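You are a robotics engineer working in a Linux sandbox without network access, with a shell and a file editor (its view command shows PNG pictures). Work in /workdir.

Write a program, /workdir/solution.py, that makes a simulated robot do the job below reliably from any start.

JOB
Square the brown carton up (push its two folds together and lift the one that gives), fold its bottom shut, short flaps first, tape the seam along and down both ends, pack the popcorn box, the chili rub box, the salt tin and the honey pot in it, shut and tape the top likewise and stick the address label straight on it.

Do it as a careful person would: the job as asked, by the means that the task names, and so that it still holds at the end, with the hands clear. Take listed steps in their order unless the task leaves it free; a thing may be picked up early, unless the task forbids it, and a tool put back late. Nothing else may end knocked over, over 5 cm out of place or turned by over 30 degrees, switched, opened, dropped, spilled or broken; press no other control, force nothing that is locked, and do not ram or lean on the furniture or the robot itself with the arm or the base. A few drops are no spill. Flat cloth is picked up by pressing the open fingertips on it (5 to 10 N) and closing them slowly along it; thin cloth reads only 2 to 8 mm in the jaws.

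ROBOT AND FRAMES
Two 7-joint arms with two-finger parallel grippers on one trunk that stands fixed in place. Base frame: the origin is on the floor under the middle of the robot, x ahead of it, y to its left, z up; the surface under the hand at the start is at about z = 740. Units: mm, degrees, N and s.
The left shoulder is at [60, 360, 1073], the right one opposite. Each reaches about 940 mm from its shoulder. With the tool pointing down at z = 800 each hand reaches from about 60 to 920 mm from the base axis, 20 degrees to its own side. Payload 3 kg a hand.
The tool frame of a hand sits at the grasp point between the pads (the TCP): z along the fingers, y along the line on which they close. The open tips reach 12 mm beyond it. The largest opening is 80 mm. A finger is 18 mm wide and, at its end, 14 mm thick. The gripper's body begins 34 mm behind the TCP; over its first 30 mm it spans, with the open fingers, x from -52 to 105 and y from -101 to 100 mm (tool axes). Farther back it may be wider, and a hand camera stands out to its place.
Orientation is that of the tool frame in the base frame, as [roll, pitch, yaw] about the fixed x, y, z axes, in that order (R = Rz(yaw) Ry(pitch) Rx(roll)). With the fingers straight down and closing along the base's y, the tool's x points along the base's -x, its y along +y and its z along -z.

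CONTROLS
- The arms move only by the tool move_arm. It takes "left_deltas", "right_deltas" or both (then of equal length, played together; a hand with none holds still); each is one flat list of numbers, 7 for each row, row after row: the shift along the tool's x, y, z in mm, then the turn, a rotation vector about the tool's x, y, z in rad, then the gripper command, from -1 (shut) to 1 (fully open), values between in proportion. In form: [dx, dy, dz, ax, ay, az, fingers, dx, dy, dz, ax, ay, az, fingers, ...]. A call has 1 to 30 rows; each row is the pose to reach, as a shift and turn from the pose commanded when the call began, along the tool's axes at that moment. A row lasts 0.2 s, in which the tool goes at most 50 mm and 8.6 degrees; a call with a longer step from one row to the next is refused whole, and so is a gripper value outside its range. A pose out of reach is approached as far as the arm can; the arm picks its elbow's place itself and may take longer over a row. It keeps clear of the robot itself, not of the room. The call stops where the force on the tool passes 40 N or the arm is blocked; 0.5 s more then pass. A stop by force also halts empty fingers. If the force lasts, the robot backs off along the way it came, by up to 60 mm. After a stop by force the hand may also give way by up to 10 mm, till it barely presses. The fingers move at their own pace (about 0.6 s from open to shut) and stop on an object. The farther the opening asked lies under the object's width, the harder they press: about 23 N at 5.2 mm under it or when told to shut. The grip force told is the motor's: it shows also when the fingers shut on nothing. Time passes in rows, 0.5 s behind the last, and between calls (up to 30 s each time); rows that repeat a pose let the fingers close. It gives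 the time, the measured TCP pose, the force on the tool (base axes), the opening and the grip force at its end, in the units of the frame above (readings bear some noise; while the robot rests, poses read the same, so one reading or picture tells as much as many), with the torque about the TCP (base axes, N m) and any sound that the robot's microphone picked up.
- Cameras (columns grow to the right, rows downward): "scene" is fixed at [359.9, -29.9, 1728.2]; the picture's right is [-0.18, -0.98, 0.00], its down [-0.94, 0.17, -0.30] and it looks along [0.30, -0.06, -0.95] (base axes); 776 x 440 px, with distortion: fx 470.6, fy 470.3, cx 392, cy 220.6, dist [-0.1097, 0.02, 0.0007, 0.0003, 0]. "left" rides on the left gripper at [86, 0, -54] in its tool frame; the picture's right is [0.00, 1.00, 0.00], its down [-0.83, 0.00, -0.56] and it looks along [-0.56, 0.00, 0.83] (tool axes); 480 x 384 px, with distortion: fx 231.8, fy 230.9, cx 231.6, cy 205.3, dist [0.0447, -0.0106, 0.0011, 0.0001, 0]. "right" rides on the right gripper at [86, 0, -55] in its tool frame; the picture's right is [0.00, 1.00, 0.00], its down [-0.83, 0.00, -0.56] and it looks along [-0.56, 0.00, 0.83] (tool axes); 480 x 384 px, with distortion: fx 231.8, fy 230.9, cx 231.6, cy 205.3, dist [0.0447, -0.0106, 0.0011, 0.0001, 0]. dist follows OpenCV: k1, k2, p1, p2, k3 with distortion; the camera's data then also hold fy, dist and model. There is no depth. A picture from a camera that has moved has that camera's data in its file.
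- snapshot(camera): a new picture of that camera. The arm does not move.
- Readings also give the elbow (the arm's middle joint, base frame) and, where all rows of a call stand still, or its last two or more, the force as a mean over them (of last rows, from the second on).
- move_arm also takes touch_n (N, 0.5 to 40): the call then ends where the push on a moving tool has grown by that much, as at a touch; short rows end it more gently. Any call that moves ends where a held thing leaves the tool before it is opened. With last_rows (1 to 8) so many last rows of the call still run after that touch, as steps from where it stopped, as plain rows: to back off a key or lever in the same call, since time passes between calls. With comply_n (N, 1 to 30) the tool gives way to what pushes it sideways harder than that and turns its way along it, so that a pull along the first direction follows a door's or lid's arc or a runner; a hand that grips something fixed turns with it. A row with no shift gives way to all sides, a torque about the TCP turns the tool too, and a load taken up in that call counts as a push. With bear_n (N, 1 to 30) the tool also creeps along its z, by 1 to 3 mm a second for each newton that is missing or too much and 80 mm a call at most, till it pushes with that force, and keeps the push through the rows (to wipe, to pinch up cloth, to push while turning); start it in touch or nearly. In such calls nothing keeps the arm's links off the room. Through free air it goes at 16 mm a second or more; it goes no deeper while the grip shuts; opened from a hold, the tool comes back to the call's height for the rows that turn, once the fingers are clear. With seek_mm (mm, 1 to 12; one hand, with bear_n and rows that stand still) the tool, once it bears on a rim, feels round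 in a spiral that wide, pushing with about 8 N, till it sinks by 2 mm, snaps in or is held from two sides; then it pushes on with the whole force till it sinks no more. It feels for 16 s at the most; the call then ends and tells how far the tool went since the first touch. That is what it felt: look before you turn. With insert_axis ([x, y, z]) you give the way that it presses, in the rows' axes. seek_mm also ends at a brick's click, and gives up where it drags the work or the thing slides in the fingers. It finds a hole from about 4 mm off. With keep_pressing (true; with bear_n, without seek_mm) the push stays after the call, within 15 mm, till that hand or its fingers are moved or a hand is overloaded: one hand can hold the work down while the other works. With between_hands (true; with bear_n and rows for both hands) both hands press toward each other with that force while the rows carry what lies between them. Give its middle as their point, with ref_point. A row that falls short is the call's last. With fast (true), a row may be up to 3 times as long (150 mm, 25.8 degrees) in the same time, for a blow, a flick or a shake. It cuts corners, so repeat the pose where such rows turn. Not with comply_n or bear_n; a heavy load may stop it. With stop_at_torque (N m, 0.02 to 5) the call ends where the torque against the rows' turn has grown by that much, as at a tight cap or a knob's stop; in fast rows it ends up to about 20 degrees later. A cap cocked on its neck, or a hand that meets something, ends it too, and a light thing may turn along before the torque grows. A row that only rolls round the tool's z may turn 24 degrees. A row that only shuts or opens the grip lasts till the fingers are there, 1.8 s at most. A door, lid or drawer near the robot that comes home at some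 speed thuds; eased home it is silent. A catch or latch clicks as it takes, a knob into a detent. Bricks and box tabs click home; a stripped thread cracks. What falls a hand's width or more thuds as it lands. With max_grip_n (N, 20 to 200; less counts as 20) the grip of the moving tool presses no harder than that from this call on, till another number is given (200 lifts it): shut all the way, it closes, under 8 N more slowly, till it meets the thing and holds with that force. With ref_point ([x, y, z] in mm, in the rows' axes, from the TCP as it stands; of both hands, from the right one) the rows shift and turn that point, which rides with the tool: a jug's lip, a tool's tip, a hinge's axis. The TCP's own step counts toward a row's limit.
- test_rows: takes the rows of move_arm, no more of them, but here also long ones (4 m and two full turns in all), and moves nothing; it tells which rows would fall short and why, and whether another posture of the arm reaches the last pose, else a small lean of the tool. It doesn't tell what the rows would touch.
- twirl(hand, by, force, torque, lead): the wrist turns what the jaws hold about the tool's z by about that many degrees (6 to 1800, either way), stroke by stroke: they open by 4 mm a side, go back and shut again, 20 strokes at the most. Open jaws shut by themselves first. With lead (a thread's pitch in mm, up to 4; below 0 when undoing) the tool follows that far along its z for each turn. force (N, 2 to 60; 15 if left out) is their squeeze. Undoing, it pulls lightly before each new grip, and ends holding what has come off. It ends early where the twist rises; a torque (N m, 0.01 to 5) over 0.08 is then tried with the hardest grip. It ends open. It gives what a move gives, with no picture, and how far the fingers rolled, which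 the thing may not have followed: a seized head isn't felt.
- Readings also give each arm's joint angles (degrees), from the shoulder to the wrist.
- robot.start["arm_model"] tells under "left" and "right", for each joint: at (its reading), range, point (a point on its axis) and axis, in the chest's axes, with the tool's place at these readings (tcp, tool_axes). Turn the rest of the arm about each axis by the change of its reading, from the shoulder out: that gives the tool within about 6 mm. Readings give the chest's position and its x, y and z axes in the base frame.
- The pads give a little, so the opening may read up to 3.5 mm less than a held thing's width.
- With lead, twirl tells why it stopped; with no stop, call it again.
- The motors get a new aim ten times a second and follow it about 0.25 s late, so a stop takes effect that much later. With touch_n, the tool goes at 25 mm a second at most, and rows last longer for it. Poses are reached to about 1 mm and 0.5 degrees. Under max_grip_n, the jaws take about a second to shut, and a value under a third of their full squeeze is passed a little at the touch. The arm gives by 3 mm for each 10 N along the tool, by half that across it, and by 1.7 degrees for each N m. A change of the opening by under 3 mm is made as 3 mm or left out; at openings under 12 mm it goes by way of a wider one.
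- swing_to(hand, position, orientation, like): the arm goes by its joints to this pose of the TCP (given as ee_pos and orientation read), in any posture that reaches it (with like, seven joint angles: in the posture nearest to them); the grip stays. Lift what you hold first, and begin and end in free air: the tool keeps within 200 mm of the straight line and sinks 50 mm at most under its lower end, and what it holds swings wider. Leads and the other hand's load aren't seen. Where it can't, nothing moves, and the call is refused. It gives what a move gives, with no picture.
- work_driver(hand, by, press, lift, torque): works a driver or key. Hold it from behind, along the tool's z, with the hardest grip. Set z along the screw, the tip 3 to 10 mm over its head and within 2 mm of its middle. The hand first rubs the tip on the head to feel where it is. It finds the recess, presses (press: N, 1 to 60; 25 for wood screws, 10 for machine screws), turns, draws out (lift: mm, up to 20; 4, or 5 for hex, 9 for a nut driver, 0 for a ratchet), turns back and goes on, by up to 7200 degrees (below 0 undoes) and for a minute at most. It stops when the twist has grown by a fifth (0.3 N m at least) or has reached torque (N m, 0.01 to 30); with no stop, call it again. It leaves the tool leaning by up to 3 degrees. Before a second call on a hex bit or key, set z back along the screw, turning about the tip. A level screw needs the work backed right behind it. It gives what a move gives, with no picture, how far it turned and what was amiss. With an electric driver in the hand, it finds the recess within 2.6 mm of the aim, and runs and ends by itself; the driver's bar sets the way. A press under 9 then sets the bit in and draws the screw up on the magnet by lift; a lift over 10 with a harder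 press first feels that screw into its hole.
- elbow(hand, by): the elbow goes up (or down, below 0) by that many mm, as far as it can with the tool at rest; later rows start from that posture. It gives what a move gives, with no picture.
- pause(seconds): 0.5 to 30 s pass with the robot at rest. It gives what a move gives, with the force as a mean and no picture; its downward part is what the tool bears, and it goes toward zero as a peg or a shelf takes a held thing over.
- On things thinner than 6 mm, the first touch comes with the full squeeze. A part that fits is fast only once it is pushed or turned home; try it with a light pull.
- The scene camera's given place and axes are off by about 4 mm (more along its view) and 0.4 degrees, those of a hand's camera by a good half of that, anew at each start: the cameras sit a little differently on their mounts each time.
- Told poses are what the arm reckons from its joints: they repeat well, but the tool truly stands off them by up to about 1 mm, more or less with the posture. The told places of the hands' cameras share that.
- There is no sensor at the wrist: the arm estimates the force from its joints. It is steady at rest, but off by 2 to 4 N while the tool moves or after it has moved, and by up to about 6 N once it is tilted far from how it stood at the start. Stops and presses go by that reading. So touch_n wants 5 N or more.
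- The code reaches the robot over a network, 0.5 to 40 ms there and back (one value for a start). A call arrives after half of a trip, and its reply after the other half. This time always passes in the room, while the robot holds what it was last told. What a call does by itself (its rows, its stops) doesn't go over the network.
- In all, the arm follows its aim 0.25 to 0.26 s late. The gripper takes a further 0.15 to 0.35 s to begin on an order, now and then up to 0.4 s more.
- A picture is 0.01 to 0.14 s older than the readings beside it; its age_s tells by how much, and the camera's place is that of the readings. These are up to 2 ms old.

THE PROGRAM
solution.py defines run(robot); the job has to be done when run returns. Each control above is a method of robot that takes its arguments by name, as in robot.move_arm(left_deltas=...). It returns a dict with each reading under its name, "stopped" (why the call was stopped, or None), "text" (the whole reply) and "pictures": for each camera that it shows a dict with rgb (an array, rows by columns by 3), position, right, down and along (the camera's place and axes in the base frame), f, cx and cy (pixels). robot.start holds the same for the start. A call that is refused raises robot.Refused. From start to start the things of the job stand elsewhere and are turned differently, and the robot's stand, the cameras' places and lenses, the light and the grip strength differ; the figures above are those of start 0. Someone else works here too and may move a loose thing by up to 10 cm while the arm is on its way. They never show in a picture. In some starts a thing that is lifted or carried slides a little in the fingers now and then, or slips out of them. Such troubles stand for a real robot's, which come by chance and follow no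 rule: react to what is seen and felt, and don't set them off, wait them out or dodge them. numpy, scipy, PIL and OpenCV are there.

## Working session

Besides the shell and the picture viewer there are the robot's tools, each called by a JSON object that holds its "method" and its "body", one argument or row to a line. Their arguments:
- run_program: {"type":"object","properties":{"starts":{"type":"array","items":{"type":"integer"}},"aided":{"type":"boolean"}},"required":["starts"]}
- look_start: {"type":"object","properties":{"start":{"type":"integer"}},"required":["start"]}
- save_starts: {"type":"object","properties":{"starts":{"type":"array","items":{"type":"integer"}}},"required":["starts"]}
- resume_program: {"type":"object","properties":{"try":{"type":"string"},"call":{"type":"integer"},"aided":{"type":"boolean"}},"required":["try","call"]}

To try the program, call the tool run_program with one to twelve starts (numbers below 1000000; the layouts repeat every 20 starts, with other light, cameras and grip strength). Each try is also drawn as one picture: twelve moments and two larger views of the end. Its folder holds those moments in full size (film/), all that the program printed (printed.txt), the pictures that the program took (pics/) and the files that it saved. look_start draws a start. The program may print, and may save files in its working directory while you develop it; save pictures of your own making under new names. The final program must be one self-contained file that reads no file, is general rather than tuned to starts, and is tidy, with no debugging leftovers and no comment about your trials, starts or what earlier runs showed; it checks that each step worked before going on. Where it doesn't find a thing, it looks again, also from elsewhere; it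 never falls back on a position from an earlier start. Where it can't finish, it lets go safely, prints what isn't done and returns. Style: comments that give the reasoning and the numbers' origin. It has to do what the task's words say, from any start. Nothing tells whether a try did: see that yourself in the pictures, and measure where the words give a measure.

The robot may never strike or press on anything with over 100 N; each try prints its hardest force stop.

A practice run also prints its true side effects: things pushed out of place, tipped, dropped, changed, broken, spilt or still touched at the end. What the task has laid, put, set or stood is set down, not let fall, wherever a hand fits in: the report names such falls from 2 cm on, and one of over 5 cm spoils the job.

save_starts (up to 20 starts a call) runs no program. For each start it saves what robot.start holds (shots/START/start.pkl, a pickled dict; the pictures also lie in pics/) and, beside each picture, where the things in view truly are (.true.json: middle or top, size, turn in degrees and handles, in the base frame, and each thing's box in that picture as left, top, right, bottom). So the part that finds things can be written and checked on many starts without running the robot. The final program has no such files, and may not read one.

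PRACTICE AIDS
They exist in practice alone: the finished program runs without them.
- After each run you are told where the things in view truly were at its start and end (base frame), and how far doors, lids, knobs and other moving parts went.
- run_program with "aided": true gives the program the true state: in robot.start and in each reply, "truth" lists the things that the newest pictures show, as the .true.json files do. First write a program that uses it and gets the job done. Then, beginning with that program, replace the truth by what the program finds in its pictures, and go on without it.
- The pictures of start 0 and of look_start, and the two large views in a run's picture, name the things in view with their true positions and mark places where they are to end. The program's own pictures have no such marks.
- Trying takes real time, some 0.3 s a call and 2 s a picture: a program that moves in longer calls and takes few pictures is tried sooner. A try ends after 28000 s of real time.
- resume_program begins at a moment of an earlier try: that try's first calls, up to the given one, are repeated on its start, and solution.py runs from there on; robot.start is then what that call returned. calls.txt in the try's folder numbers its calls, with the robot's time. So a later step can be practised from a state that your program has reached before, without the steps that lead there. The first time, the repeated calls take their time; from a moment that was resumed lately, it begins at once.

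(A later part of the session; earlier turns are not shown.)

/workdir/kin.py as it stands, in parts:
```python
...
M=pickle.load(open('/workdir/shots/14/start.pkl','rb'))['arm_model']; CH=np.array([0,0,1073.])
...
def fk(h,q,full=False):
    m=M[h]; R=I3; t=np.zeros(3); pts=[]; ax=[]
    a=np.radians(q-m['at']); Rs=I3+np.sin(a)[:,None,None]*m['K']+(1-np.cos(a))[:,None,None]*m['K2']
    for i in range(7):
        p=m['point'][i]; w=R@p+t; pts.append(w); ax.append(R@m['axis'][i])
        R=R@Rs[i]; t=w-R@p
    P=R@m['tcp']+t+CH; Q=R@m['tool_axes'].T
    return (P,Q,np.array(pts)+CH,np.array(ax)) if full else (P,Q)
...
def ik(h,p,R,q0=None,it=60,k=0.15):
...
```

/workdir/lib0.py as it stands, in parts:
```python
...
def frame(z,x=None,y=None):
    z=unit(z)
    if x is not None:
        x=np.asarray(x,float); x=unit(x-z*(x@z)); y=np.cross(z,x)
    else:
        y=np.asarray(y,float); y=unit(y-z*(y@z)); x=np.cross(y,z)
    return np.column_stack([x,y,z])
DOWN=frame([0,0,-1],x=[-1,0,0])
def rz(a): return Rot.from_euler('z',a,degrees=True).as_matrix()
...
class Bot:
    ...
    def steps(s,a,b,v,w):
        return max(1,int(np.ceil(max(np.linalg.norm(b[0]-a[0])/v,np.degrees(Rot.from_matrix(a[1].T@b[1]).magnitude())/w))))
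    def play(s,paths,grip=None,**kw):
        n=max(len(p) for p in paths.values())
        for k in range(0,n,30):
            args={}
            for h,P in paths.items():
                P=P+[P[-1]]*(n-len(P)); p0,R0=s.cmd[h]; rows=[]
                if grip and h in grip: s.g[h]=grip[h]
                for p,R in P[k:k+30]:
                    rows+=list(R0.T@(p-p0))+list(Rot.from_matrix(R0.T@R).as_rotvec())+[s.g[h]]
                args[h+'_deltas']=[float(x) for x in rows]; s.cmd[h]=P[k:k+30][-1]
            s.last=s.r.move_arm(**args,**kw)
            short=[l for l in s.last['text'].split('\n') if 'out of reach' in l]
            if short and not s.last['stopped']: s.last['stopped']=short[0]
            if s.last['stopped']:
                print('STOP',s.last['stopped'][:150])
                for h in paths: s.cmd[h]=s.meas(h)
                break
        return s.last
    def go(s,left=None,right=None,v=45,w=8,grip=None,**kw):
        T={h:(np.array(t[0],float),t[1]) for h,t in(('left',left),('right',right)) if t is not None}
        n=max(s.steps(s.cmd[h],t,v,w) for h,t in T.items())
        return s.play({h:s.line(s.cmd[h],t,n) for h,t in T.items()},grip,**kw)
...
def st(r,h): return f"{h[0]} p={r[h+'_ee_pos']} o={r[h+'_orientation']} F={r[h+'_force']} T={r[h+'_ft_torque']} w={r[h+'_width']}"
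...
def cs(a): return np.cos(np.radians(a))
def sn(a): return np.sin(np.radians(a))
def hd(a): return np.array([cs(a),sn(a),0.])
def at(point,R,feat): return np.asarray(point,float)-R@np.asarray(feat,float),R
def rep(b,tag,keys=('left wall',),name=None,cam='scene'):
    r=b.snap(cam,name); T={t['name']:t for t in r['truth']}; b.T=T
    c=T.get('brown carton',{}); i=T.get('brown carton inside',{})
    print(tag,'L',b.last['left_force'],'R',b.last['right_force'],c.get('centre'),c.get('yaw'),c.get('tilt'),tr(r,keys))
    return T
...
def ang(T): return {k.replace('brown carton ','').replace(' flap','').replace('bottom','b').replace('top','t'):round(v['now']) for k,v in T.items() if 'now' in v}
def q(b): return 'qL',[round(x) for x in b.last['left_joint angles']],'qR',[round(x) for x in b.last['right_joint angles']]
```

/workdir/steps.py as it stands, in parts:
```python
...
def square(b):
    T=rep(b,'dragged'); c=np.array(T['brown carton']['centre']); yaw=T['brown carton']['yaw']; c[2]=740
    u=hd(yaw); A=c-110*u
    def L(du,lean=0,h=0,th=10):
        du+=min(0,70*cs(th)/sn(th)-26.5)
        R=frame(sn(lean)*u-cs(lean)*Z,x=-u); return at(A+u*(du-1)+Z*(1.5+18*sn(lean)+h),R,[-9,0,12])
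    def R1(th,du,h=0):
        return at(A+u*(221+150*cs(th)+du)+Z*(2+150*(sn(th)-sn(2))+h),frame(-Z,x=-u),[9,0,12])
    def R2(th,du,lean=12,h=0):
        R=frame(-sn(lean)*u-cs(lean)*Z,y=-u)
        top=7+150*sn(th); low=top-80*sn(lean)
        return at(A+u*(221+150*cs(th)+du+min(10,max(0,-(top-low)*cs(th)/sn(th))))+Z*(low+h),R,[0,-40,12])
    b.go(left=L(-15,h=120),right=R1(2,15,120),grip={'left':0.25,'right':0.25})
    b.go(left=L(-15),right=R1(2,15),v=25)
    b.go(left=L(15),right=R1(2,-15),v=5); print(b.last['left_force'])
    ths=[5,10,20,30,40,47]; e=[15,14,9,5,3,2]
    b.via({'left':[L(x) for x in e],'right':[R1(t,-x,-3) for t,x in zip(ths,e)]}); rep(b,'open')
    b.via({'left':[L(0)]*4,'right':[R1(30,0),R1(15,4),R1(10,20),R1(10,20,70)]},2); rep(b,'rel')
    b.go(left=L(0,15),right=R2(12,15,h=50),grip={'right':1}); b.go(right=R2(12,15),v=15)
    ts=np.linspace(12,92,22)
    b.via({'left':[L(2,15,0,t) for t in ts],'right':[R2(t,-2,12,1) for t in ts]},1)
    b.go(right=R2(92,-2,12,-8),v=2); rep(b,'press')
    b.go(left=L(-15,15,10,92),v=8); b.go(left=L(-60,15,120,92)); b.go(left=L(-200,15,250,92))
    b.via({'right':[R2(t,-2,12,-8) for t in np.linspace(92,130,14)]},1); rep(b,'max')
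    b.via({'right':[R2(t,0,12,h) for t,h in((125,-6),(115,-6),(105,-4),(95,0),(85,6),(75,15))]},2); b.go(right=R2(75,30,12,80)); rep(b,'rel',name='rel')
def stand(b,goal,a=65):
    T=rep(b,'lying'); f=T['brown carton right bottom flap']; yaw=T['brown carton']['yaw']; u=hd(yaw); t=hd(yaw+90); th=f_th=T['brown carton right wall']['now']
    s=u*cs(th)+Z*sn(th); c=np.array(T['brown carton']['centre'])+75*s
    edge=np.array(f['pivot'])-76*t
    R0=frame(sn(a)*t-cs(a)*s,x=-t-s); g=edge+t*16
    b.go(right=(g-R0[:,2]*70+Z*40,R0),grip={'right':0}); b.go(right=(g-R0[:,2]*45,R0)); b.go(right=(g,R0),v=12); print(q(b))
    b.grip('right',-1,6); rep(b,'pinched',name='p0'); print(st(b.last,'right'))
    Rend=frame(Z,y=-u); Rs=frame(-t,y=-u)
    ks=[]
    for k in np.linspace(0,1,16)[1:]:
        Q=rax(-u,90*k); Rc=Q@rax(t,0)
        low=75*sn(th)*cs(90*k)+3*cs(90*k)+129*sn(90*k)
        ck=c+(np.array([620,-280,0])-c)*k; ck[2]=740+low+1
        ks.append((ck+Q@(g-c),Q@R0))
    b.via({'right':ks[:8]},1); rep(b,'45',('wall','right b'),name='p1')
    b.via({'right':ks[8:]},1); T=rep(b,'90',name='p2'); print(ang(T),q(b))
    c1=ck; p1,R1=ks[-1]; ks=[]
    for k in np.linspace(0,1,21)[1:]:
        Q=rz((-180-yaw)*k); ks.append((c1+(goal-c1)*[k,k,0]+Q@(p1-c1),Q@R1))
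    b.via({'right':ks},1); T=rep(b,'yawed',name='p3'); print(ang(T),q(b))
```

{"method": "run_program", "body": {
  "starts": [14],
  "aided": true
}}

```text
start 14: the program crashed; ended at 57 s after 35 calls; force stops 2, the hardest at 42 N; side effects: none; picture: runs/027_start14/film.png
truly, at the start (base frame, mm): brown carton middle [629.0, -185.0, 742.0], turned -90.0 degrees; popcorn box middle [700.0, 32.0, 771.0], turned -90.0 degrees; brown carton inside top [581.0, -185.0, 818.0], turned -90.0 degrees; chili rub box middle [700.0, 138.0, 768.0], turned -90.0 degrees; salt tin middle [796.0, 35.0, 772.0], turned -90.0 degrees; honey pot middle [796.0, 135.0, 775.0], turned -90.0 degrees; address label middle [537.0, 60.0, 815.0], turned -90.0 degrees; brown carton back wall middle [629.0, -335.0, 751.0], turned to 178.0 degrees (shut 90.0, open 0.0); brown carton back bottom flap middle [537.0, -335.0, 751.0], turned to 0.0 degrees (shut 90.0, open 0.0); brown carton back top flap middle [720.0, -335.0, 751.0], turned to 0.0 degrees (shut 90.0, open 0.0); brown carton front bottom flap middle [537.0, -185.0, 742.0], turned to 0.0 degrees (shut 90.0, open 0.0); label feeder middle [563.0, 60.0, 777.0], turned -90.0 degrees; brown carton left bottom flap middle [541.0, -150.0, 748.0], turned to 0.0 degrees (shut 90.0, open 0.0); brown carton left wall middle [629.0, -150.0, 748.0], turned to 2.0 degrees (shut 90.0, open 0.0); brown carton front top flap middle [720.0, -185.0, 742.0], turned to 0.0 degrees (shut 90.0, open 0.0); red tape gun middle [659.0, -559.0, 769.0], turned 0.0 degrees
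truly, at the end (base frame, mm): brown carton middle [616.0, -289.0, 742.0], turned -61.0 degrees; popcorn box middle [700.0, 32.0, 771.0], turned -90.0 degrees; brown carton inside top [575.0, -312.0, 818.0], turned -61.0 degrees; chili rub box middle [700.0, 138.0, 768.0], turned -90.0 degrees; salt tin middle [796.0, 35.0, 772.0], turned -90.0 degrees; honey pot middle [796.0, 135.0, 775.0], turned -90.0 degrees; address label middle [537.0, 60.0, 815.0], turned -90.0 degrees; brown carton back wall middle [688.0, -421.0, 751.0], turned to 178.0 degrees (shut 90.0, open 0.0); brown carton back top flap middle [768.0, -376.0, 751.0], turned to 0.1 degrees (shut 90.0, open 0.0); brown carton back bottom flap middle [608.0, -465.0, 751.0], turned to 0.1 degrees (shut 90.0, open 0.0); label feeder middle [563.0, 60.0, 777.0], turned -90.0 degrees; brown carton left wall middle [599.0, -259.0, 748.0], turned to 2.0 degrees (shut 90.0, open 0.0); brown carton front top flap middle [696.0, -245.0, 742.0], turned to 0.1 degrees (shut 90.0, open 0.0); brown carton front bottom flap middle [536.0, -334.0, 742.0], turned to 0.1 degrees (shut 90.0, open 0.0); brown carton left top flap middle [675.0, -216.0, 748.0], turned to 0.0 degrees (shut 90.0, open 0.0); brown carton left bottom flap middle [522.0, -301.0, 748.0], turned to 0.0 degrees (shut 90.0, open 0.0)
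truly, parts that move: brown carton back wall turns from 90 (shut) to 0 (open) degrees: 178 at the start, 178 to 178 on the way, 178 at the end; brown carton back bottom flap turns from 90 (shut) to 0 (open) degrees: 0 at the start, 0 to 0.1 on the way, 0.1 at the end; brown carton back top flap turns from 90 (shut) to 0 (open) degrees: 0 at the start, 0 to 0.1 on the way, 0.1 at the end; brown carton front bottom flap turns from 90 (shut) to 0 (open) degrees: 0 at the start, 0 to 0.2 on the way, 0.1 at the end; brown carton left bottom flap turns from 90 (shut) to 0 (open) degrees: 0 at the start, 0 to 0 on the way, 0 at the end; brown carton left wall turns from 90 (shut) to 0 (open) degrees: 2 at the start, 2 to 2 on the way, 2 at the end; brown carton front top flap turns from 90 (shut) to 0 (open) degrees: 0 at the start, 0 to 0.1 on the way, 0.1 at the end; brown carton left top flap turns from 90 (shut) to 0 (open) degrees: 0 at the start, 0 to 0 on the way, 0 at the end
start L [-0.6, -0.4, -1.2] R [-0.9, -1.5, 0.1] [629.0, -185.0, 742.0] -90.0 0 
dragged L [-0.2, -0.8, -0.3] R [-2.1, -1.3, 0.5] [615.0, -287.0, 742.0] -61.0 0 C left wall:2.0
STOP stopped in row 7 (left hand): the force on the tool passed its limit at 42 N (the readings are from after the stop); the commanded pose is now the mea
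[-1.8, 2.9, 1.0]
STOP stopped in row 4 (left hand): the force on the tool passed its limit at 41 N (the readings are from after the stop); the commanded pose is now the mea
open L [-1.9, 2.6, 1.2] R [-0.8, -3.0, 1.0] [617.0, -290.0, 742.0] -62.0 0 C left wall:2.0
rel L [-0.5, -0.9, 0.0] R [-2.1, -2.0, 0.0] [616.0, -289.0, 742.0] -61.0 0 C left wall:2.0
press L [0.0, -1.3, -0.1] R [-0.8, -1.0, 2.7] [616.0, -289.0, 742.0] -61.0 0 C left wall:2.0
max L [0.4, -1.7, -0.3] R [-2.6, -1.0, 1.8] [616.0, -289.0, 742.0] -61.0 0 C left wall:2.0
rel L [0.5, -1.7, -0.5] R [-2.2, -0.2, -0.5] [616.0, -289.0, 742.0] -61.0 0 C left wall:2.0
lying L [0.5, -1.7, -0.5] R [-2.2, -0.2, -0.5] [616.0, -289.0, 742.0] -61.0 0 C left wall:2.0
Traceback (most recent call last):
  File "solution.py", line 5, in run
    park(b); drag(b,np.array([560,-195,740.]),-60); square(b); stand(b,np.array([620,-150,0.]))
                                                               ~~~~~^^^^^^^^^^^^^^^^^^^^^^^^^^^
  File "/workdir/steps.py", line 37, in stand
    T=rep(b,'lying'); f=T['brown carton right bottom flap']; yaw=T['brown carton']['yaw']; u=hd(yaw); t=hd(yaw+90); th=f_th=T['brown carton right wall']['now']
                        ~^^^^^^^^^^^^^^^^^^^^^^^^^^^^^^^^^^
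KeyError: 'brown carton right bottom flap'
```

```bash
cd /workdir; python3 - <<'EOF'
s=open('steps.py').read()
s=s.replace("""    b.go(left=L(15),right=R1(2,-15),v=5); print(b.last['left_force'])
    ths=[5,10,20,30,40,47]; e=[15,14,9,5,3,2]
""","""    F=lambda: (np.array(b.last['right_force'])-b.last['left_force'])@u/2
    f0=F(); e0=2
    for i in range(12):
        e0+=2; b.go(left=L(e0),right=R1(2,-e0),v=5); print(e0,round(F()-f0,1),end='; ')
        if F()-f0>25: break
    ths=[5,10,20,30,40,47]; e=np.array([15,14,9,5,3,2])*e0/15
""")
open('steps.py','w').write(s)
EOF
sed -n 12,16p runs/027_start14/calls.txt; cat > solution.py <<'EOF'
import sys; sys.path.insert(0,'/workdir')
from steps import *
def run(robot):
    b=Bot(robot)
    square(b); stand(b,np.array([620,-150,0.]))
EOF
```

```text
12 21.8 s move_arm
13 22.9 s move_arm
14 22.9 s snapshot
15 26.7 s move_arm
16 29.0 s move_arm
```

{"method": "resume_program", "body": {
  "try": "027_start14",
  "call": 13,
  "aided": true
}}

```text
start 14: the program crashed; ended at 61 s after 26 calls; force stops 0; side effects: none; picture: runs/028_start14/film.png
truly, at the start (base frame, mm): brown carton middle [629.0, -185.0, 742.0], turned -90.0 degrees; popcorn box middle [700.0, 32.0, 771.0], turned -90.0 degrees; brown carton inside top [581.0, -185.0, 818.0], turned -90.0 degrees; chili rub box middle [700.0, 138.0, 768.0], turned -90.0 degrees; salt tin middle [796.0, 35.0, 772.0], turned -90.0 degrees; honey pot middle [796.0, 135.0, 775.0], turned -90.0 degrees; address label middle [537.0, 60.0, 815.0], turned -90.0 degrees; brown carton back wall middle [629.0, -335.0, 751.0], turned to 178.0 degrees (shut 90.0, open 0.0); brown carton back bottom flap middle [537.0, -335.0, 751.0], turned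 to 0.0 degrees (shut 90.0, open 0.0); brown carton back top flap middle [720.0, -335.0, 751.0], turned to 0.0 degrees (shut 90.0, open 0.0); brown carton front bottom flap middle [537.0, -185.0, 742.0], turned to 0.0 degrees (shut 90.0, open 0.0); label feeder middle [563.0, 60.0, 777.0], turned -90.0 degrees; brown carton left bottom flap middle [541.0, -150.0, 748.0], turned to 0.0 degrees (shut 90.0, open 0.0); brown carton left wall middle [629.0, -150.0, 748.0], turned to 2.0 degrees (shut 90.0, open 0.0); brown carton front top flap middle [720.0, -185.0, 742.0], turned to 0.0 degrees (shut 90.0, open 0.0); red tape gun middle [659.0, -559.0, 769.0], turned 0.0 degrees
truly, at the end (base frame, mm): brown carton middle [617.0, -290.0, 742.0], turned -61.0 degrees; popcorn box middle [700.0, 32.0, 771.0], turned -90.0 degrees; chili rub box middle [700.0, 138.0, 768.0], turned -90.0 degrees; salt tin middle [796.0, 35.0, 772.0], turned -90.0 degrees; honey pot middle [796.0, 135.0, 775.0], turned -90.0 degrees; address label middle [537.0, 60.0, 815.0], turned -90.0 degrees; brown carton back wall middle [635.0, -321.0, 891.0], turned to 104.1 degrees (shut 90.0, open 0.0); brown carton right wall middle [681.0, -403.0, 816.0], turned to 75.9 degrees (shut 90.0, open 0.0); brown carton back bottom flap middle [555.0, -366.0, 891.0], turned to 0.0 degrees (shut 90.0, open 0.0); brown carton back top flap middle [715.0, -277.0, 891.0], turned to 0.0 degrees (shut 90.0, open 0.0); brown carton right bottom flap middle [605.0, -446.0, 816.0], turned to -0.0 degrees (shut 90.0, open 0.0); brown carton right top flap middle [757.0, -360.0, 816.0], turned to -0.0 degrees (shut 90.0, open 0.0); label feeder middle [563.0, 60.0, 777.0], turned -90.0 degrees; brown carton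 left wall middle [571.0, -208.0, 817.0], turned to 75.9 degrees (shut 90.0, open 0.0); brown carton front bottom flap middle [537.0, -334.0, 742.0], turned to 0.1 degrees (shut 90.0, open 0.0); brown carton front top flap middle [697.0, -245.0, 742.0], turned to 0.1 degrees (shut 90.0, open 0.0)
truly, parts that move: brown carton back wall turns from 90 (shut) to 0 (open) degrees: 178 at the start, 45 to 178 on the way, 104.1 at the end; brown carton back bottom flap turns from 90 (shut) to 0 (open) degrees: 0 at the start, 0 to 0 on the way, 0 at the end; brown carton back top flap turns from 90 (shut) to 0 (open) degrees: 0 at the start, 0 to 0 on the way, 0 at the end; brown carton front bottom flap turns from 90 (shut) to 0 (open) degrees: 0 at the start, 0 to 0.1 on the way, 0.1 at the end; brown carton left bottom flap turns from 90 (shut) to 0 (open) degrees: 0 at the start, 0 to 0 on the way, 0 at the end; brown carton left wall turns from 90 (shut) to 0 (open) degrees: 2 at the start, 2 to 135 on the way, 75.9 at the end; brown carton front top flap turns from 90 (shut) to 0 (open) degrees: 0 at the start, 0 to 0.1 on the way, 0.1 at the end; brown carton left top flap turns from 90 (shut) to 0 (open) degrees: 0 at the start, 0 to 0 on the way, 0 at the end
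dragged L [-0.2, -0.8, -0.3] R [-2.1, -1.3, 0.5] [615.0, -287.0, 742.0] -61.0 0 C left wall:2.0
4 8.6; 6 14.3; 8 18.7; 10 23.5; 12 29.5; open L [-3.0, 5.4, 0.4] R [1.7, -9.1, 6.7] [616.0, -287.0, 742.0] -61.0 0 C left wall:46.9
rel L [0.7, -0.6, -0.4] R [-2.7, -1.3, -0.6] [616.0, -287.0, 742.0] -61.0 0 C left wall:14.4
press L [-3.3, 2.3, 0.2] R [-3.5, -6.6, 12.2] [619.0, -295.0, 742.0] -61.0 0 C left wall:97.0
max L [0.3, -1.6, -0.3] R [0.8, -3.0, 5.3] [617.0, -290.0, 742.0] -61.0 0 C left wall:135.0
rel L [0.3, -1.5, -0.4] R [-1.0, -0.2, 0.3] [617.0, -290.0, 742.0] -61.0 0 C left wall:75.9
lying L [0.3, -1.5, -0.4] R [-1.0, -0.2, 0.3] [617.0, -290.0, 742.0] -61.0 0 C left wall:75.9
Traceback (most recent call last):
  File "solution.py", line 5, in run
    square(b); stand(b,np.array([620,-150,0.]))
               ~~~~~^^^^^^^^^^^^^^^^^^^^^^^^^^^
  File "/workdir/steps.py", line 41, in stand
    T=rep(b,'lying'); f=T['brown carton right bottom flap']; yaw=T['brown carton']['yaw']; u=hd(yaw); t=hd(yaw+90); th=f_th=T['brown carton right wall']['now']
                                                                                                                            ~^^^^^^^^^^^^^^^^^^^^^^^^^^^
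KeyError: 'brown carton right wall'
```

```bash
cd /workdir; cat >> lib0.py <<'EOF'
def theta(T):
    for k in('left wall','right wall'):
        if 'brown carton '+k in T: return T['brown carton '+k]['now']
    return 180-T['brown carton back wall']['now']
EOF
python3 - <<'EOF'
s=open('steps.py').read()
s=s.replace("f=T['brown carton right bottom flap']; ","").replace("th=f_th=T['brown carton right wall']['now']","th=theta(T)")
s=s.replace("edge=np.array(f['pivot'])-76*t","edge=c+110*u-125*t")
open('steps.py','w').write(s)
EOF
tail -2 runs/028_start14/calls.txt; cat > solution.py <<'EOF'
import sys; sys.path.insert(0,'/workdir')
from steps import *
def run(robot):
    b=Bot(robot)
    stand(b,np.array([620,-150,0.]))
EOF
```

```text
38 60.3 s snapshot
39 60.5 s snapshot
```

{"method": "resume_program", "body": {
  "try": "028_start14",
  "call": 38,
  "aided": true
}}

```text
start 14: the program ran to its end; ended at 76 s after 12 calls; force stops 0; side effects: parcel right bottom is still touched; picture: runs/029_start14/film.png
truly, at the start (base frame, mm): brown carton middle [629.0, -185.0, 742.0], turned -90.0 degrees; popcorn box middle [700.0, 32.0, 771.0], turned -90.0 degrees; brown carton inside top [581.0, -185.0, 818.0], turned -90.0 degrees; chili rub box middle [700.0, 138.0, 768.0], turned -90.0 degrees; salt tin middle [796.0, 35.0, 772.0], turned -90.0 degrees; honey pot middle [796.0, 135.0, 775.0], turned -90.0 degrees; address label middle [537.0, 60.0, 815.0], turned -90.0 degrees; brown carton back wall middle [629.0, -335.0, 751.0], turned to 178.0 degrees (shut 90.0, open 0.0); brown carton back bottom flap middle [537.0, -335.0, 751.0], turned to 0.0 degrees (shut 90.0, open 0.0); brown carton back top flap middle [720.0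, -335.0, 751.0], turned to 0.0 degrees (shut 90.0, open 0.0); brown carton front bottom flap middle [537.0, -185.0, 742.0], turned to 0.0 degrees (shut 90.0, open 0.0); label feeder middle [563.0, 60.0, 777.0], turned -90.0 degrees; brown carton left bottom flap middle [541.0, -150.0, 748.0], turned to 0.0 degrees (shut 90.0, open 0.0); brown carton left wall middle [629.0, -150.0, 748.0], turned to 2.0 degrees (shut 90.0, open 0.0); brown carton front top flap middle [720.0, -185.0, 742.0], turned to 0.0 degrees (shut 90.0, open 0.0); red tape gun middle [659.0, -559.0, 769.0], turned 0.0 degrees
truly, at the end (base frame, mm): brown carton middle [638.0, -55.0, 869.0], turned -169.0 degrees; popcorn box middle [700.0, 32.0, 771.0], turned -90.0 degrees; brown carton inside top [653.0, -131.0, 916.0], turned -169.0 degrees; chili rub box middle [700.0, 138.0, 768.0], turned -90.0 degrees; salt tin middle [796.0, 35.0, 772.0], turned -90.0 degrees; honey pot middle [796.0, 135.0, 775.0], turned -90.0 degrees; address label middle [537.0, 60.0, 815.0], turned -90.0 degrees; brown carton right bottom flap middle [510.0, -151.0, 956.0], turned to 0.0 degrees (shut 90.0, open 0.0); brown carton back bottom flap middle [602.0, -205.0, 960.0], turned to 0.0 degrees (shut 90.0, open 0.0); brown carton right wall middle [510.0, -151.0, 869.0], turned to 64.9 degrees (shut 90.0, open 0.0); brown carton back wall middle [602.0, -205.0, 869.0], turned to 115.1 degrees (shut 90.0, open 0.0); brown carton front bottom flap middle [638.0, -55.0, 960.0], turned to 0.1 degrees (shut 90.0, open 0.0); brown carton right top flap middle [510.0, -151.0, 782.0], turned to -0.0 degrees (shut 90.0, open 0.0); brown carton left bottom flap middle [730.0, -110.0, 956.0], turned to 0.0 degrees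 (shut 90.0, open 0.0); brown carton back top flap middle [603.0, -205.0, 778.0], turned to -0.4 degrees (shut 90.0, open 0.0); brown carton left wall middle [730.0, -110.0, 869.0], turned to 64.9 degrees (shut 90.0, open 0.0)
truly, parts that move: brown carton back wall turns from 90 (shut) to 0 (open) degrees: 178 at the start, 45 to 178 on the way, 115.1 at the end; brown carton back bottom flap turns from 90 (shut) to 0 (open) degrees: 0 at the start, 0 to 0 on the way, 0 at the end; brown carton back top flap turns from 90 (shut) to 0 (open) degrees: 0 at the start, -0.4 to 0 on the way, -0.4 at the end; brown carton front bottom flap turns from 90 (shut) to 0 (open) degrees: 0 at the start, 0 to 0.1 on the way, 0.1 at the end; brown carton left bottom flap turns from 90 (shut) to 0 (open) degrees: 0 at the start, 0 to 0 on the way, 0 at the end; brown carton left wall turns from 90 (shut) to 0 (open) degrees: 2 at the start, 2 to 135 on the way, 64.9 at the end; brown carton front top flap turns from 90 (shut) to 0 (open) degrees: 0 at the start, 0 to 1.3 on the way, 1.2 at the end; brown carton left top flap turns from 90 (shut) to 0 (open) degrees: 0 at the start, 0 to 0 on the way, 0 at the end
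lying L [0.2, -1.4, -0.6] R [-1.5, 0.0, 0.6] [617.0, -290.0, 742.0] -61.0 0 C left wall:75.9
('qL', [11, -7, 30, 141, 16, 32, -33], 'qR', [-44, 29, 21, 134, 109, 49, -149])
pinched L [-0.3, -1.2, -0.1] R [1.1, -1.1, 0.9] [617.0, -288.0, 742.0] -61.0 0 C left wall:75.9
r p=[584.5, -455.2, 815.4] o=[149.3, 61.5, -178.6] F=[1.1, -1.1, 0.9] T=[-0.4, 0.31, -0.24] w=3.0
45 L [-1.1, -0.8, -0.2] R [1.1, -0.2, 0.3] [568.0, -301.0, 837.0] -62.0 48 C right bottom flap:-0.8; C right wall:76.1; C back wall:103.9; C left wall:76.1
90 L [-1.3, -1.3, 0.3] R [-3.9, -3.2, 1.6] [552.0, -296.0, 870.0] -64.0 90 
{'right b': 0, 'right wall': 78, 'back b': 0, 'front b': 0, 'back wall': 102, 'right t': 0, 'left b': 0, 'back t': 0, 'front t': 1} ('qL', [11, -7, 30, 141, 16, 32, -33], 'qR', [-12, 33, 16, 84, -14, 89, -8])
yawed L [-0.4, -1.5, 0.4] R [-0.5, -0.7, 0.8] [638.0, -55.0, 869.0] -169.0 90 C left wall:64.9
{'right b': 0, 'back b': 0, 'right wall': 65, 'back wall': 115, 'front b': 0, 'right t': 0, 'left b': 0, 'back t': 0, 'left wall': 65} ('qL', [11, -7, 30, 141, 16, 32, -33], 'qR', [-3, -6, 25, 143, 43, 34, 92])
```

```bash
cd /workdir
tail -4 runs/029_start14/calls.txt; cat > solution.py <<'EOF'
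import sys; sys.path.insert(0,'/workdir')
from steps import *
def run(robot):
    b=Bot(robot)
    X=np.array([1.,0,0]);Y=np.array([0,1.,0])
    T=rep(b,'s'); f=np.array(T['brown carton']['centre']); yaw=T['brown carton']['yaw']; th=theta(T)
    def walls(c,yaw,th):
        u=hd(yaw); s=hd(yaw+th); return c-75*s,c+110*u,u,s
    c=f+75*hd(yaw+th); c[2]=922
    # left pinches the front flap
    def Lp(c,yaw,th,out=0,dx=-40,r=60):
        fw,rw,u,s=walls(c,yaw,th); n=np.cross(u,Z); d=Z*cs(out)+n*sn(out)
        return fw+u*dx+d*r,frame(-d,x=u)
    p,R=Lp(c,yaw,th); b.go(left=(p+Z*80,R),grip={'left':0}); b.go(left=(p,R),v=15); b.grip('left',-1,6); print(st(b.last,'left'))
    b.grip('right',0.5,3); p,R=b.cmd['right']; b.go(right=(p-R[:,2]*100,R)); b.go(right=([450,-350,1100],DOWN))
    c1=np.array([600,-170,922.])
    b.via({'left':[Lp(c+(c1-c)*k,yaw+(-180-yaw)*k,th) for k in np.linspace(0,1,10)]},1); T=rep(b,'moved'); print(ang(T))
    b.go(right=([470,-330,1000],DOWN))
    for o in(20,40,60):
        b.via({'left':[Lp(c1,-180,th,x) for x in np.linspace(o-20,o,4)]},1); T=rep(b,f'out{o}',name=f'out{o}'); print(ang(T),b.last['left_ft_torque'])
EOF
```

```text
47 71.6 s move_arm
48 71.7 s snapshot
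49 76.4 s move_arm
50 76.4 s snapshot
```

{"method": "resume_program", "body": {
  "try": "029_start14",
  "call": 50,
  "aided": true
}}

```text
start 14: the program ran to its end; ended at 97 s after 16 calls; force stops 2, the hardest at 50 N; side effects: none; picture: runs/030_start14/film.png
truly, at the start (base frame, mm): brown carton middle [629.0, -185.0, 742.0], turned -90.0 degrees; popcorn box middle [700.0, 32.0, 771.0], turned -90.0 degrees; brown carton inside top [581.0, -185.0, 818.0], turned -90.0 degrees; chili rub box middle [700.0, 138.0, 768.0], turned -90.0 degrees; salt tin middle [796.0, 35.0, 772.0], turned -90.0 degrees; honey pot middle [796.0, 135.0, 775.0], turned -90.0 degrees; address label middle [537.0, 60.0, 815.0], turned -90.0 degrees; brown carton back wall middle [629.0, -335.0, 751.0], turned to 178.0 degrees (shut 90.0, open 0.0); brown carton back bottom flap middle [537.0, -335.0, 751.0], turned to 0.0 degrees (shut 90.0, open 0.0); brown carton back top flap middle [720.0, -335.0, 751.0], turned to 0.0 degrees (shut 90.0, open 0.0); brown carton front bottom flap middle [537.0, -185.0, 742.0], turned to 0.0 degrees (shut 90.0, open 0.0); label feeder middle [563.0, 60.0, 777.0], turned -90.0 degrees; brown carton left bottom flap middle [541.0, -150.0, 748.0], turned to 0.0 degrees (shut 90.0, open 0.0); brown carton left wall middle [629.0, -150.0, 748.0], turned to 2.0 degrees (shut 90.0, open 0.0); brown carton front top flap middle [720.0, -185.0, 742.0], turned to 0.0 degrees (shut 90.0, open 0.0); red tape gun middle [659.0, -559.0, 769.0], turned 0.0 degrees
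truly, at the end (base frame, mm): brown carton middle [661.0, -119.0, 869.0], turned 174.0 degrees; popcorn box middle [700.0, 32.0, 771.0], turned -90.0 degrees; brown carton inside top [653.0, -195.0, 916.0], turned 174.0 degrees; chili rub box middle [700.0, 138.0, 768.0], turned -90.0 degrees; salt tin middle [796.0, 35.0, 772.0], turned -90.0 degrees; honey pot middle [796.0, 135.0, 775.0], turned -90.0 degrees; address label middle [537.0, 60.0, 815.0], turned -90.0 degrees; brown carton front bottom flap middle [661.0, -120.0, 960.0], turned to 1.5 degrees (shut 90.0, open 0.0); brown carton back bottom flap middle [587.0, -254.0, 960.0], turned to -1.4 degrees (shut 90.0, open 0.0); brown carton left bottom flap middle [735.0, -198.0, 956.0], turned to 0.0 degrees (shut 90.0, open 0.0); brown carton right bottom flap middle [514.0, -175.0, 956.0], turned to 1.0 degrees (shut 90.0, open 0.0); brown carton left wall middle [735.0, -198.0, 869.0], turned to 66.5 degrees (shut 90.0, open 0.0); brown carton front top flap middle [661.0, -119.0, 778.0], turned to 0.7 degrees (shut 90.0, open 0.0); brown carton back wall middle [587.0, -254.0, 869.0], turned to 113.5 degrees (shut 90.0, open 0.0); brown carton right wall middle [513.0, -175.0, 869.0], turned to 66.5 degrees (shut 90.0, open 0.0); label feeder middle [563.0, 60.0, 777.0], turned -90.0 degrees
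truly, parts that move: brown carton back wall turns from 90 (shut) to 0 (open) degrees: 178 at the start, 101.6 to 178 on the way, 113.5 at the end; brown carton back bottom flap turns from 90 (shut) to 0 (open) degrees: 0 at the start, -2.5 to 0 on the way, -1.4 at the end; brown carton back top flap turns from 90 (shut) to 0 (open) degrees: 0 at the start, -0.4 to 2 on the way, 2 at the end; brown carton front bottom flap turns from 90 (shut) to 0 (open) degrees: 0 at the start, 0 to 2 on the way, 1.5 at the end; brown carton left bottom flap turns from 90 (shut) to 0 (open) degrees: 0 at the start, 0 to 0 on the way, 0 at the end; brown carton left wall turns from 90 (shut) to 0 (open) degrees: 2 at the start, 2 to 76.1 on the way, 66.5 at the end; brown carton front top flap turns from 90 (shut) to 0 (open) degrees: 0 at the start, 0 to 1.2 on the way, 0.7 at the end; brown carton right wall turns from 90 (shut) to 0 (open) degrees: 75.9 at the start, 64.1 to 78.4 on the way, 66.5 at the end
s L [-0.4, -1.5, 0.4] R [-0.6, -1.0, 0.8] [638.0, -55.0, 869.0] -169.0 90 C left wall:65.0
STOP stopped in row 7 (left hand): the force on the tool passed its limit at 50 N (the readings are from after the stop) (hand on the other arm); the comma
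STOP stopped in row 4 (left hand): the force on the tool passed its limit at 50 N (the readings are from after the stop) (hand on the other arm); the comma
l p=[580.9, -31.8, 1030.5] o=[-177.0, 7.5, 159.6] F=[-2.9, 0.5, 0.0] T=[0.13, -0.19, -0.12] w=0.0
moved L [0.4, -0.6, 1.4] R [-2.6, -0.9, 1.7] [660.0, -118.0, 869.0] 175.0 90 C left wall:66.7
{'front b': 2, 'left b': 0, 'left wall': 67, 'right b': 1, 'back b': -1, 'front t': 1, 'back wall': 113, 'right wall': 67, 'left t': 0}
out20 L [-0.2, -1.8, -1.3] R [-2.0, -1.1, 1.9] [661.0, -119.0, 869.0] 174.0 90 C left wall:66.5
{'front b': 2, 'left b': 0, 'back b': -1, 'left wall': 66, 'right b': 1, 'front t': 1, 'back wall': 114, 'right wall': 66, 'left t': 0} [0.36, 0.06, -0.05]
out40 L [0.2, -2.2, 0.0] R [-3.6, -1.0, 0.7] [661.0, -119.0, 869.0] 174.0 90 C left wall:66.5
{'front b': 2, 'left b': 0, 'back b': -1, 'right b': 1, 'left wall': 66, 'front t': 1, 'back wall': 114, 'right wall': 66, 'left t': 0} [0.3, 0.06, 0.1]
out60 L [1.0, -3.4, -0.7] R [-2.3, -1.9, 0.4] [661.0, -119.0, 869.0] 174.0 90 C left wall:66.5
{'front b': 2, 'back b': -1, 'left b': 0, 'right b': 1, 'left wall': 66, 'front t': 1, 'back wall': 114, 'right wall': 66} [0.1, 0.24, 0.02]
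```

```bash
cd /workdir
cat >> kin.py <<'EOF'
def _hand():
    S=[]
    for y in(-78,-52,-26,0,26,52,78):
        for z in(-60,-84): S.append([0,y,z,31])
    for y in(-47,47): S+= [[0,y,2,12],[0,y,-18,15]]
    S+=[[-38,0,-58,18],[-38,0,-76,18],[92,0,-67,24],[66,0,-80,12],[45,0,-95,14]]
    S+=[[0,0,z,r] for z,r in((-125,48),(-160,50),(-200,50),(-245,50))]
    return np.array(S,float)
HAND=_hand()
def spheres(h,q):
    P,Q,pts,ax=fk(h,q,True); S=[np.c_[P+HAND[:,:3]@Q.T,HAND[:,3]]]
    sh,el=pts[1],pts[3]
    a5=ax[4]; n=np.cross(ax[4],ax[5]); t=((pts[5]-pts[4])@np.cross(ax[5],n))/(a5@np.cross(ax[5],n)); wr=pts[4]+t*a5
    for a,b,r in((sh,el,70),(el,wr,62)):
        S.append(np.c_[np.linspace(a,b,9),np.full(9,r)])
    S.append(np.c_[[wr+ax[5]*60,wr-ax[5]*60,wr+ax[5]*60+(el-wr)*.25,wr-ax[5]*60+(el-wr)*.25],np.full(4,45)])
    return np.vstack(S)
def clear(ql,qr):
    A,B=spheres('left',ql),spheres('right',qr); D=np.linalg.norm(A[:,None,:3]-B[None,:,:3],axis=2)-A[:,None,3]-B[None,:,3]
    i,j=np.unravel_index(D.argmin(),D.shape); return D[i,j],i,j
EOF
python3 - <<'EOF'
s=open('lib0.py').read()
s=s.replace("""        n=max(len(p) for p in paths.values())
        for k in range(0,n,30):""","""        n=max(len(p) for p in paths.values())
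        import kin
        Q={h:np.array(s.last[h+'_joint angles']) for h in('left','right')}; w=(999,0,0,0)
        for k in list(range(0,n,2))+[n-1]:
            for h,P in paths.items(): Q[h],_=kin.ik(h,*P[min(k,len(P)-1)],Q[h],it=4)
            w=min(w,kin.clear(Q['left'],Q['right'])+(k,))
        if w[0]<20: print(f'CLEAR {w[0]:.0f} L{w[1]} R{w[2]} row {w[3]}/{n}')
        for k in range(0,n,30):""")
open('lib0.py','w').write(s)
EOF
python3 -c "
import kin,numpy as np
print(len(kin.HAND)); q=kin.M['left']['at']; P,Q,pts,ax=kin.fk('left',q,True); print(P,np.round(pts),np.round(ax,2)); print(np.round(kin.spheres('left',q)[27:]))" | head -50
cat > solution.py <<'EOF'
import sys; sys.path.insert(0,'/workdir')
from steps import *
def run(robot):
    b=Bot(robot)
    X=np.array([1.,0,0]);Y=np.array([0,1.,0])
    T=rep(b,'s'); f=np.array(T['brown carton']['centre']); yaw=T['brown carton']['yaw']; th=theta(T)
    c=f+75*hd(yaw+th); p1,R1=b.cmd['right']; ks=[]; goal=np.array([600,-270,0])
    for k in np.linspace(0,1,9)[1:]:
        Q=rz((-90-yaw)*k); ks.append((c+(goal-c)*[k,k,0]+Q@(p1-c),Q@R1))
    b.via({'right':ks},1); b.grip('right',0.3,3); p,R=b.cmd['right']; b.go(right=(p-R[:,2]*70,R))
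    T=rep(b,'free'); f=np.array(T['brown carton']['centre']); yaw=T['brown carton']['yaw']; th=theta(T); c=f+75*hd(yaw+th); c[2]=918; u=hd(yaw)
    def P(xi,ze,lean=35):
        out={}
        for h,s in(('left',-1),('right',1)):
            R=frame(-s*u*sn(lean)-cs(lean)*Z,x=-X); k=np.sign(R[:,1]@(-s*u))
            out[h]=at(c+s*u*(109-xi)+Z*ze,R,[0,k*40,12])
        return out
    b.go(right=P(-50,130)['right'],grip={'right':1}); b.go(**P(-50,130),grip={'left':1,'right':1}); b.go(**P(-25,40),v=25)
    for xi,ze in((5,38),(25,28),(32,12),(32,0),(29,-12),(24,-24)):
        b.go(**P(xi,ze),v=6); T=rep(b,f'{xi},{ze}',(),name=f'f{ze}'); print('   ',ang(T))
    b.go(**P(20,20),v=8); b.go(**P(-30,110),v=20); T=rep(b,'rel',name='rel'); print(ang(T))
    robot.pause(seconds=20); T=rep(b,'rel'); print(ang(T))
EOF
```

```text
27
[ 544.3  127.3 1070.9] [[  60.  360. 1073.]
 [  60.  360. 1073.]
 [  52.  363. 1389.]
 [ 126.  328. 1391.]
 [ 465.  165. 1278.]
 [ 465.  165. 1278.]
 [ 544.  127. 1171.]] [[ 0.    0.   -1.  ]
 [ 0.35  0.94  0.  ]
 [ 0.03 -0.01 -1.  ]
 [ 0.43  0.9   0.  ]
 [-0.79  0.38  0.48]
 [ 0.43  0.9   0.  ]
 [ 0.   -0.    1.  ]]
[[  60.  360. 1073.   70.]
 [  68.  356. 1113.   70.]
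 [  76.  352. 1153.   70.]
 [  85.  348. 1192.   70.]
 [  93.  344. 1232.   70.]
 [ 101.  340. 1272.   70.]
 [ 109.  336. 1312.   70.]
 [ 118.  332. 1351.   70.]
 [ 126.  328. 1391.   70.]
 [ 126.  328. 1391.   62.]
 [ 168.  307. 1377.   62.]
 [ 211.  287. 1363.   62.]
 [ 253.  267. 1349.   62.]
 [ 296.  246. 1335.   62.]
 [ 338.  226. 1321.   62.]
 [ 380.  206. 1306.   62.]
 [ 423.  185. 1292.   62.]
 [ 465.  165. 1278.   62.]
 [ 491.  219. 1278.   45.]
 [ 439.  111. 1278.   45.]
 [ 406.  260. 1306.   45.]
 [ 354.  152. 1306.   45.]]
```

{"method": "resume_program", "body": {
  "try": "029_start14",
  "call": 48,
  "aided": true
}}

```text
start 14: the program ran to its end; ended at 116 s after 25 calls; force stops 0; side effects: none; picture: runs/031_start14/film.png
truly, at the start (base frame, mm): brown carton middle [629.0, -185.0, 742.0], turned -90.0 degrees; popcorn box middle [700.0, 32.0, 771.0], turned -90.0 degrees; brown carton inside top [581.0, -185.0, 818.0], turned -90.0 degrees; chili rub box middle [700.0, 138.0, 768.0], turned -90.0 degrees; salt tin middle [796.0, 35.0, 772.0], turned -90.0 degrees; honey pot middle [796.0, 135.0, 775.0], turned -90.0 degrees; address label middle [537.0, 60.0, 815.0], turned -90.0 degrees; brown carton back wall middle [629.0, -335.0, 751.0], turned to 178.0 degrees (shut 90.0, open 0.0); brown carton back bottom flap middle [537.0, -335.0, 751.0], turned to 0.0 degrees (shut 90.0, open 0.0); brown carton back top flap middle [720.0, -335.0, 751.0], turned to 0.0 degrees (shut 90.0, open 0.0); brown carton front bottom flap middle [537.0, -185.0, 742.0], turned to 0.0 degrees (shut 90.0, open 0.0); label feeder middle [563.0, 60.0, 777.0], turned -90.0 degrees; brown carton left bottom flap middle [541.0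, -150.0, 748.0], turned to 0.0 degrees (shut 90.0, open 0.0); brown carton left wall middle [629.0, -150.0, 748.0], turned to 2.0 degrees (shut 90.0, open 0.0); brown carton front top flap middle [720.0, -185.0, 742.0], turned to 0.0 degrees (shut 90.0, open 0.0); red tape gun middle [659.0, -559.0, 769.0], turned 0.0 degrees
truly, at the end (base frame, mm): brown carton middle [517.0, -269.0, 869.0], turned -89.0 degrees; popcorn box middle [700.0, 32.0, 771.0], turned -90.0 degrees; brown carton inside top [594.0, -267.0, 916.0], turned -89.0 degrees; chili rub box middle [700.0, 138.0, 768.0], turned -90.0 degrees; salt tin middle [796.0, 35.0, 772.0], turned -90.0 degrees; honey pot middle [796.0, 135.0, 775.0], turned -90.0 degrees; address label middle [537.0, 60.0, 815.0], turned -90.0 degrees; brown carton right bottom flap middle [597.0, -346.0, 931.0], turned to 70.6 degrees (shut 90.0, open 0.0); brown carton left bottom flap middle [591.0, -194.0, 934.0], turned to 65.6 degrees (shut 90.0, open 0.0); brown carton right wall middle [596.0, -382.0, 869.0], turned to 87.4 degrees (shut 90.0, open 0.0); brown carton left wall middle [592.0, -159.0, 869.0], turned to 87.4 degrees (shut 90.0, open 0.0); brown carton back bottom flap middle [671.0, -272.0, 960.0], turned to 0.0 degrees (shut 90.0, open 0.0); brown carton front bottom flap middle [517.0, -269.0, 960.0], turned to 0.1 degrees (shut 90.0, open 0.0); brown carton back wall middle [671.0, -272.0, 869.0], turned to 92.6 degrees (shut 90.0, open 0.0); brown carton right top flap middle [596.0, -382.0, 782.0], turned to -0.0 degrees (shut 90.0, open 0.0); brown carton left top flap middle [592.0, -159.0, 782.0], turned to 0.0 degrees (shut 90.0, open 0.0)
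truly, parts that move: brown carton back wall turns from 90 (shut) to 0 (open) degrees: 178 at the start, 89.6 to 178 on the way, 92.6 at the end; brown carton back bottom flap turns from 90 (shut) to 0 (open) degrees: 0 at the start, 0 to 0 on the way, 0 at the end; brown carton back top flap turns from 90 (shut) to 0 (open) degrees: 0 at the start, -0.3 to 0 on the way, -0.3 at the end; brown carton front bottom flap turns from 90 (shut) to 0 (open) degrees: 0 at the start, 0 to 0.1 on the way, 0.1 at the end; brown carton left bottom flap turns from 90 (shut) to 0 (open) degrees: 0 at the start, 0 to 127 on the way, 65.6 at the end; brown carton left wall turns from 90 (shut) to 0 (open) degrees: 2 at the start, 2 to 90.4 on the way, 87.4 at the end; brown carton front top flap turns from 90 (shut) to 0 (open) degrees: 0 at the start, 0 to 1.2 on the way, 1.2 at the end; brown carton right wall turns from 90 (shut) to 0 (open) degrees: 75.9 at the start, 74.1 to 90.4 on the way, 87.4 at the end
700.0, 32.0, 771.0] y-90.0 t0; C inside@[593.0, -266.0, 916.0] y-86.0 tNone; chili rub box@[700.0, 138.0, 768.0] y-90.0 t0; salt tin@[796.0, 35.0, 772.0] y-90.0 t0; honey pot@[796.0, 135.0, 775.0] y-90.0 t0; address label@[537.0, 60.0, 815.0] y-90.0 t0; C right wall:90.3; C left bottom flap:86.8; C left wall:90.3; C right bottom flap:91.0; C right top flap:-0.0; C left top flap:0.0; C back wall:89.7; C front bottom flap:0.1; C back bottom flap:0.0
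    {'right wall': 90, 'left b': 87, 'left wall': 90, 'right b': 91, 'right t': 0, 'left t': 0, 'back wall': 90, 'front b': 0, 'back b': 0}
29,-12 L [-0.4, -4.4, 4.2] R [-1.0, 3.9, 2.7] [516.0, -271.0, 869.0] -86.0 90 C@[516.0, -271.0, 869.0] y-86.0 t90; popcorn box@[700.0, 32.0, 771.0] y-90.0 t0; C inside@[593.0, -266.0, 916.0] y-86.0 tNone; chili rub box@[700.0, 138.0, 768.0] y-90.0 t0; salt tin@[796.0, 35.0, 772.0] y-90.0 t0; honey pot@[796.0, 135.0, 775.0] y-90.0 t0; address label@[537.0, 60.0, 815.0] y-90.0 t0; C right wall:90.3; C left wall:90.3; C left bottom flap:106.6; C right bottom flap:114.3; C right top flap:-0.0; C left top flap:0.0; C back wall:89.7; C front bottom flap:0.1; C back bottom flap:0.0
    {'right wall': 90, 'left wall': 90, 'left b': 107, 'right b': 114, 'right t': 0, 'left t': 0, 'back wall': 90, 'front b': 0, 'back b': 0}
24,-24 L [-0.5, -3.5, 4.2] R [-1.2, 0.1, 5.7] [516.0, -271.0, 869.0] -86.0 90 C@[516.0, -271.0, 869.0] y-86.0 t90; popcorn box@[700.0, 32.0, 771.0] y-90.0 t0; C inside@[593.0, -266.0, 916.0] y-86.0 tNone; chili rub box@[700.0, 138.0, 768.0] y-90.0 t0; salt tin@[796.0, 35.0, 772.0] y-90.0 t0; honey pot@[796.0, 135.0, 775.0] y-90.0 t0; address label@[537.0, 60.0, 815.0] y-90.0 t0; C left wall:90.1; C right wall:90.1; C left bottom flap:127.0; C right bottom flap:136.2; C right top flap:-0.0; C left top flap:0.0; C back wall:89.9; C front bottom flap:0.1; C back bottom flap:0.0
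    {'left wall': 90, 'right wall': 90, 'left b': 127, 'right b': 136, 'right t': 0, 'left t': 0, 'back wall': 90, 'front b': 0, 'back b': 0}
rel L [0.0, -2.0, -1.8] R [-0.1, -1.2, -1.1] [517.0, -269.0, 869.0] -89.0 90 C left wall:87.4
{'right b': 71, 'left b': 66, 'right wall': 87, 'left wall': 87, 'back b': 0, 'front b': 0, 'back wall': 93, 'right t': 0, 'left t': 0}
rel L [0.0, -2.0, -1.8] R [-0.1, -1.2, -1.1] [517.0, -269.0, 869.0] -89.0 90 C left wall:87.4
{'right b': 71, 'left b': 66, 'right wall': 87, 'left wall': 87, 'back b': 0, 'front b': 0, 'back wall': 93, 'right t': 0, 'left t': 0}
```

```bash
cd /workdir
sed -i 's/tr(r,keys))$/tr(r,keys) if keys else "")/' lib0.py; cat >> lib0.py <<'EOF'
X=np.array([1.,0,0]);Y=np.array([0,1.,0])
def box(T):
    """centre, yaw of u, from any visible walls (standing carton)"""
    if 'brown carton' in T:
        f=T['brown carton']; yaw=f['yaw']; th=theta(T); c=np.array(f['centre'])
        w=[T[k] for k in('brown carton left wall','brown carton right wall','brown carton back wall') if k in T][0]
        s=np.sign(np.cross(hd(yaw),np.array(w['centre'])-c)[2]); return c+77*hd(yaw+s*th),yaw
    W=[np.array(T['brown carton '+k]['centre']) for k in('left wall','right wall') if 'brown carton '+k in T]
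    d=W[1]-W[0]; return (W[0]+W[1])/2,np.degrees(np.arctan2(d[1],d[0]))
EOF
tail -3 runs/031_start14/calls.txt; cat > solution.py <<'EOF'
import sys; sys.path.insert(0,'/workdir')
from steps import *
def run(robot):
    b=Bot(robot)
    T=rep(b,'s'); c,yaw=box(T); c[2]=922; u=hd(yaw); n=hd(yaw-90)
    b.go(left=([500,150,1100],DOWN))
    R=frame(-Z,x=-u); p=c+n*77+Z*60
    b.go(right=(p+Z*90,R),grip={'right':0}); b.go(right=(p,R),v=15); b.grip('right',-1,5); print(q(b))
    goal=np.array([605,-190,922.]); ks=[]
    for k in np.linspace(0,1,16)[1:]:
        Q=rz(-yaw*k); ks.append((c+(goal-c)*k+Q@(p-c),Q@R))
    b.via({'right':ks},1); b.grip('right',0,3); p,R=b.cmd['right']; b.go(right=(p+Z*60,R)); T=rep(b,'yawed'); print(ang(T),box(T))
    c,yaw=box(T); c[2]=922; u=hd(yaw); n=hd(yaw+90)
    def P(xi,ze,lean=40):
        return {h:at(c+s*n*(77-xi)+Z*ze,frame(-s*n*sn(lean)-cs(lean)*Z,x=s*n),[-9,0,12]) for h,s in(('left',1),('right',-1))}
    b.go(**P(-50,120),grip={'left':1,'right':1}); b.go(**P(-20,55),v=25); print(q(b))
    for xi,ze in((10,55),(28,47),(42,35),(50,24),(52,17),(52,12)):
        b.go(**P(xi,ze),v=5); T=rep(b,f'{xi},{ze}',(),name=f'f{ze}'); print('   ',ang(T))
    b.go(**P(30,40),v=8); b.go(**P(-60,110),v=20); T=rep(b,'rel',name='rel'); print(ang(T))
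EOF
```

```text
71 94.9 s snapshot
72 115.7 s pause
73 115.7 s snapshot
```

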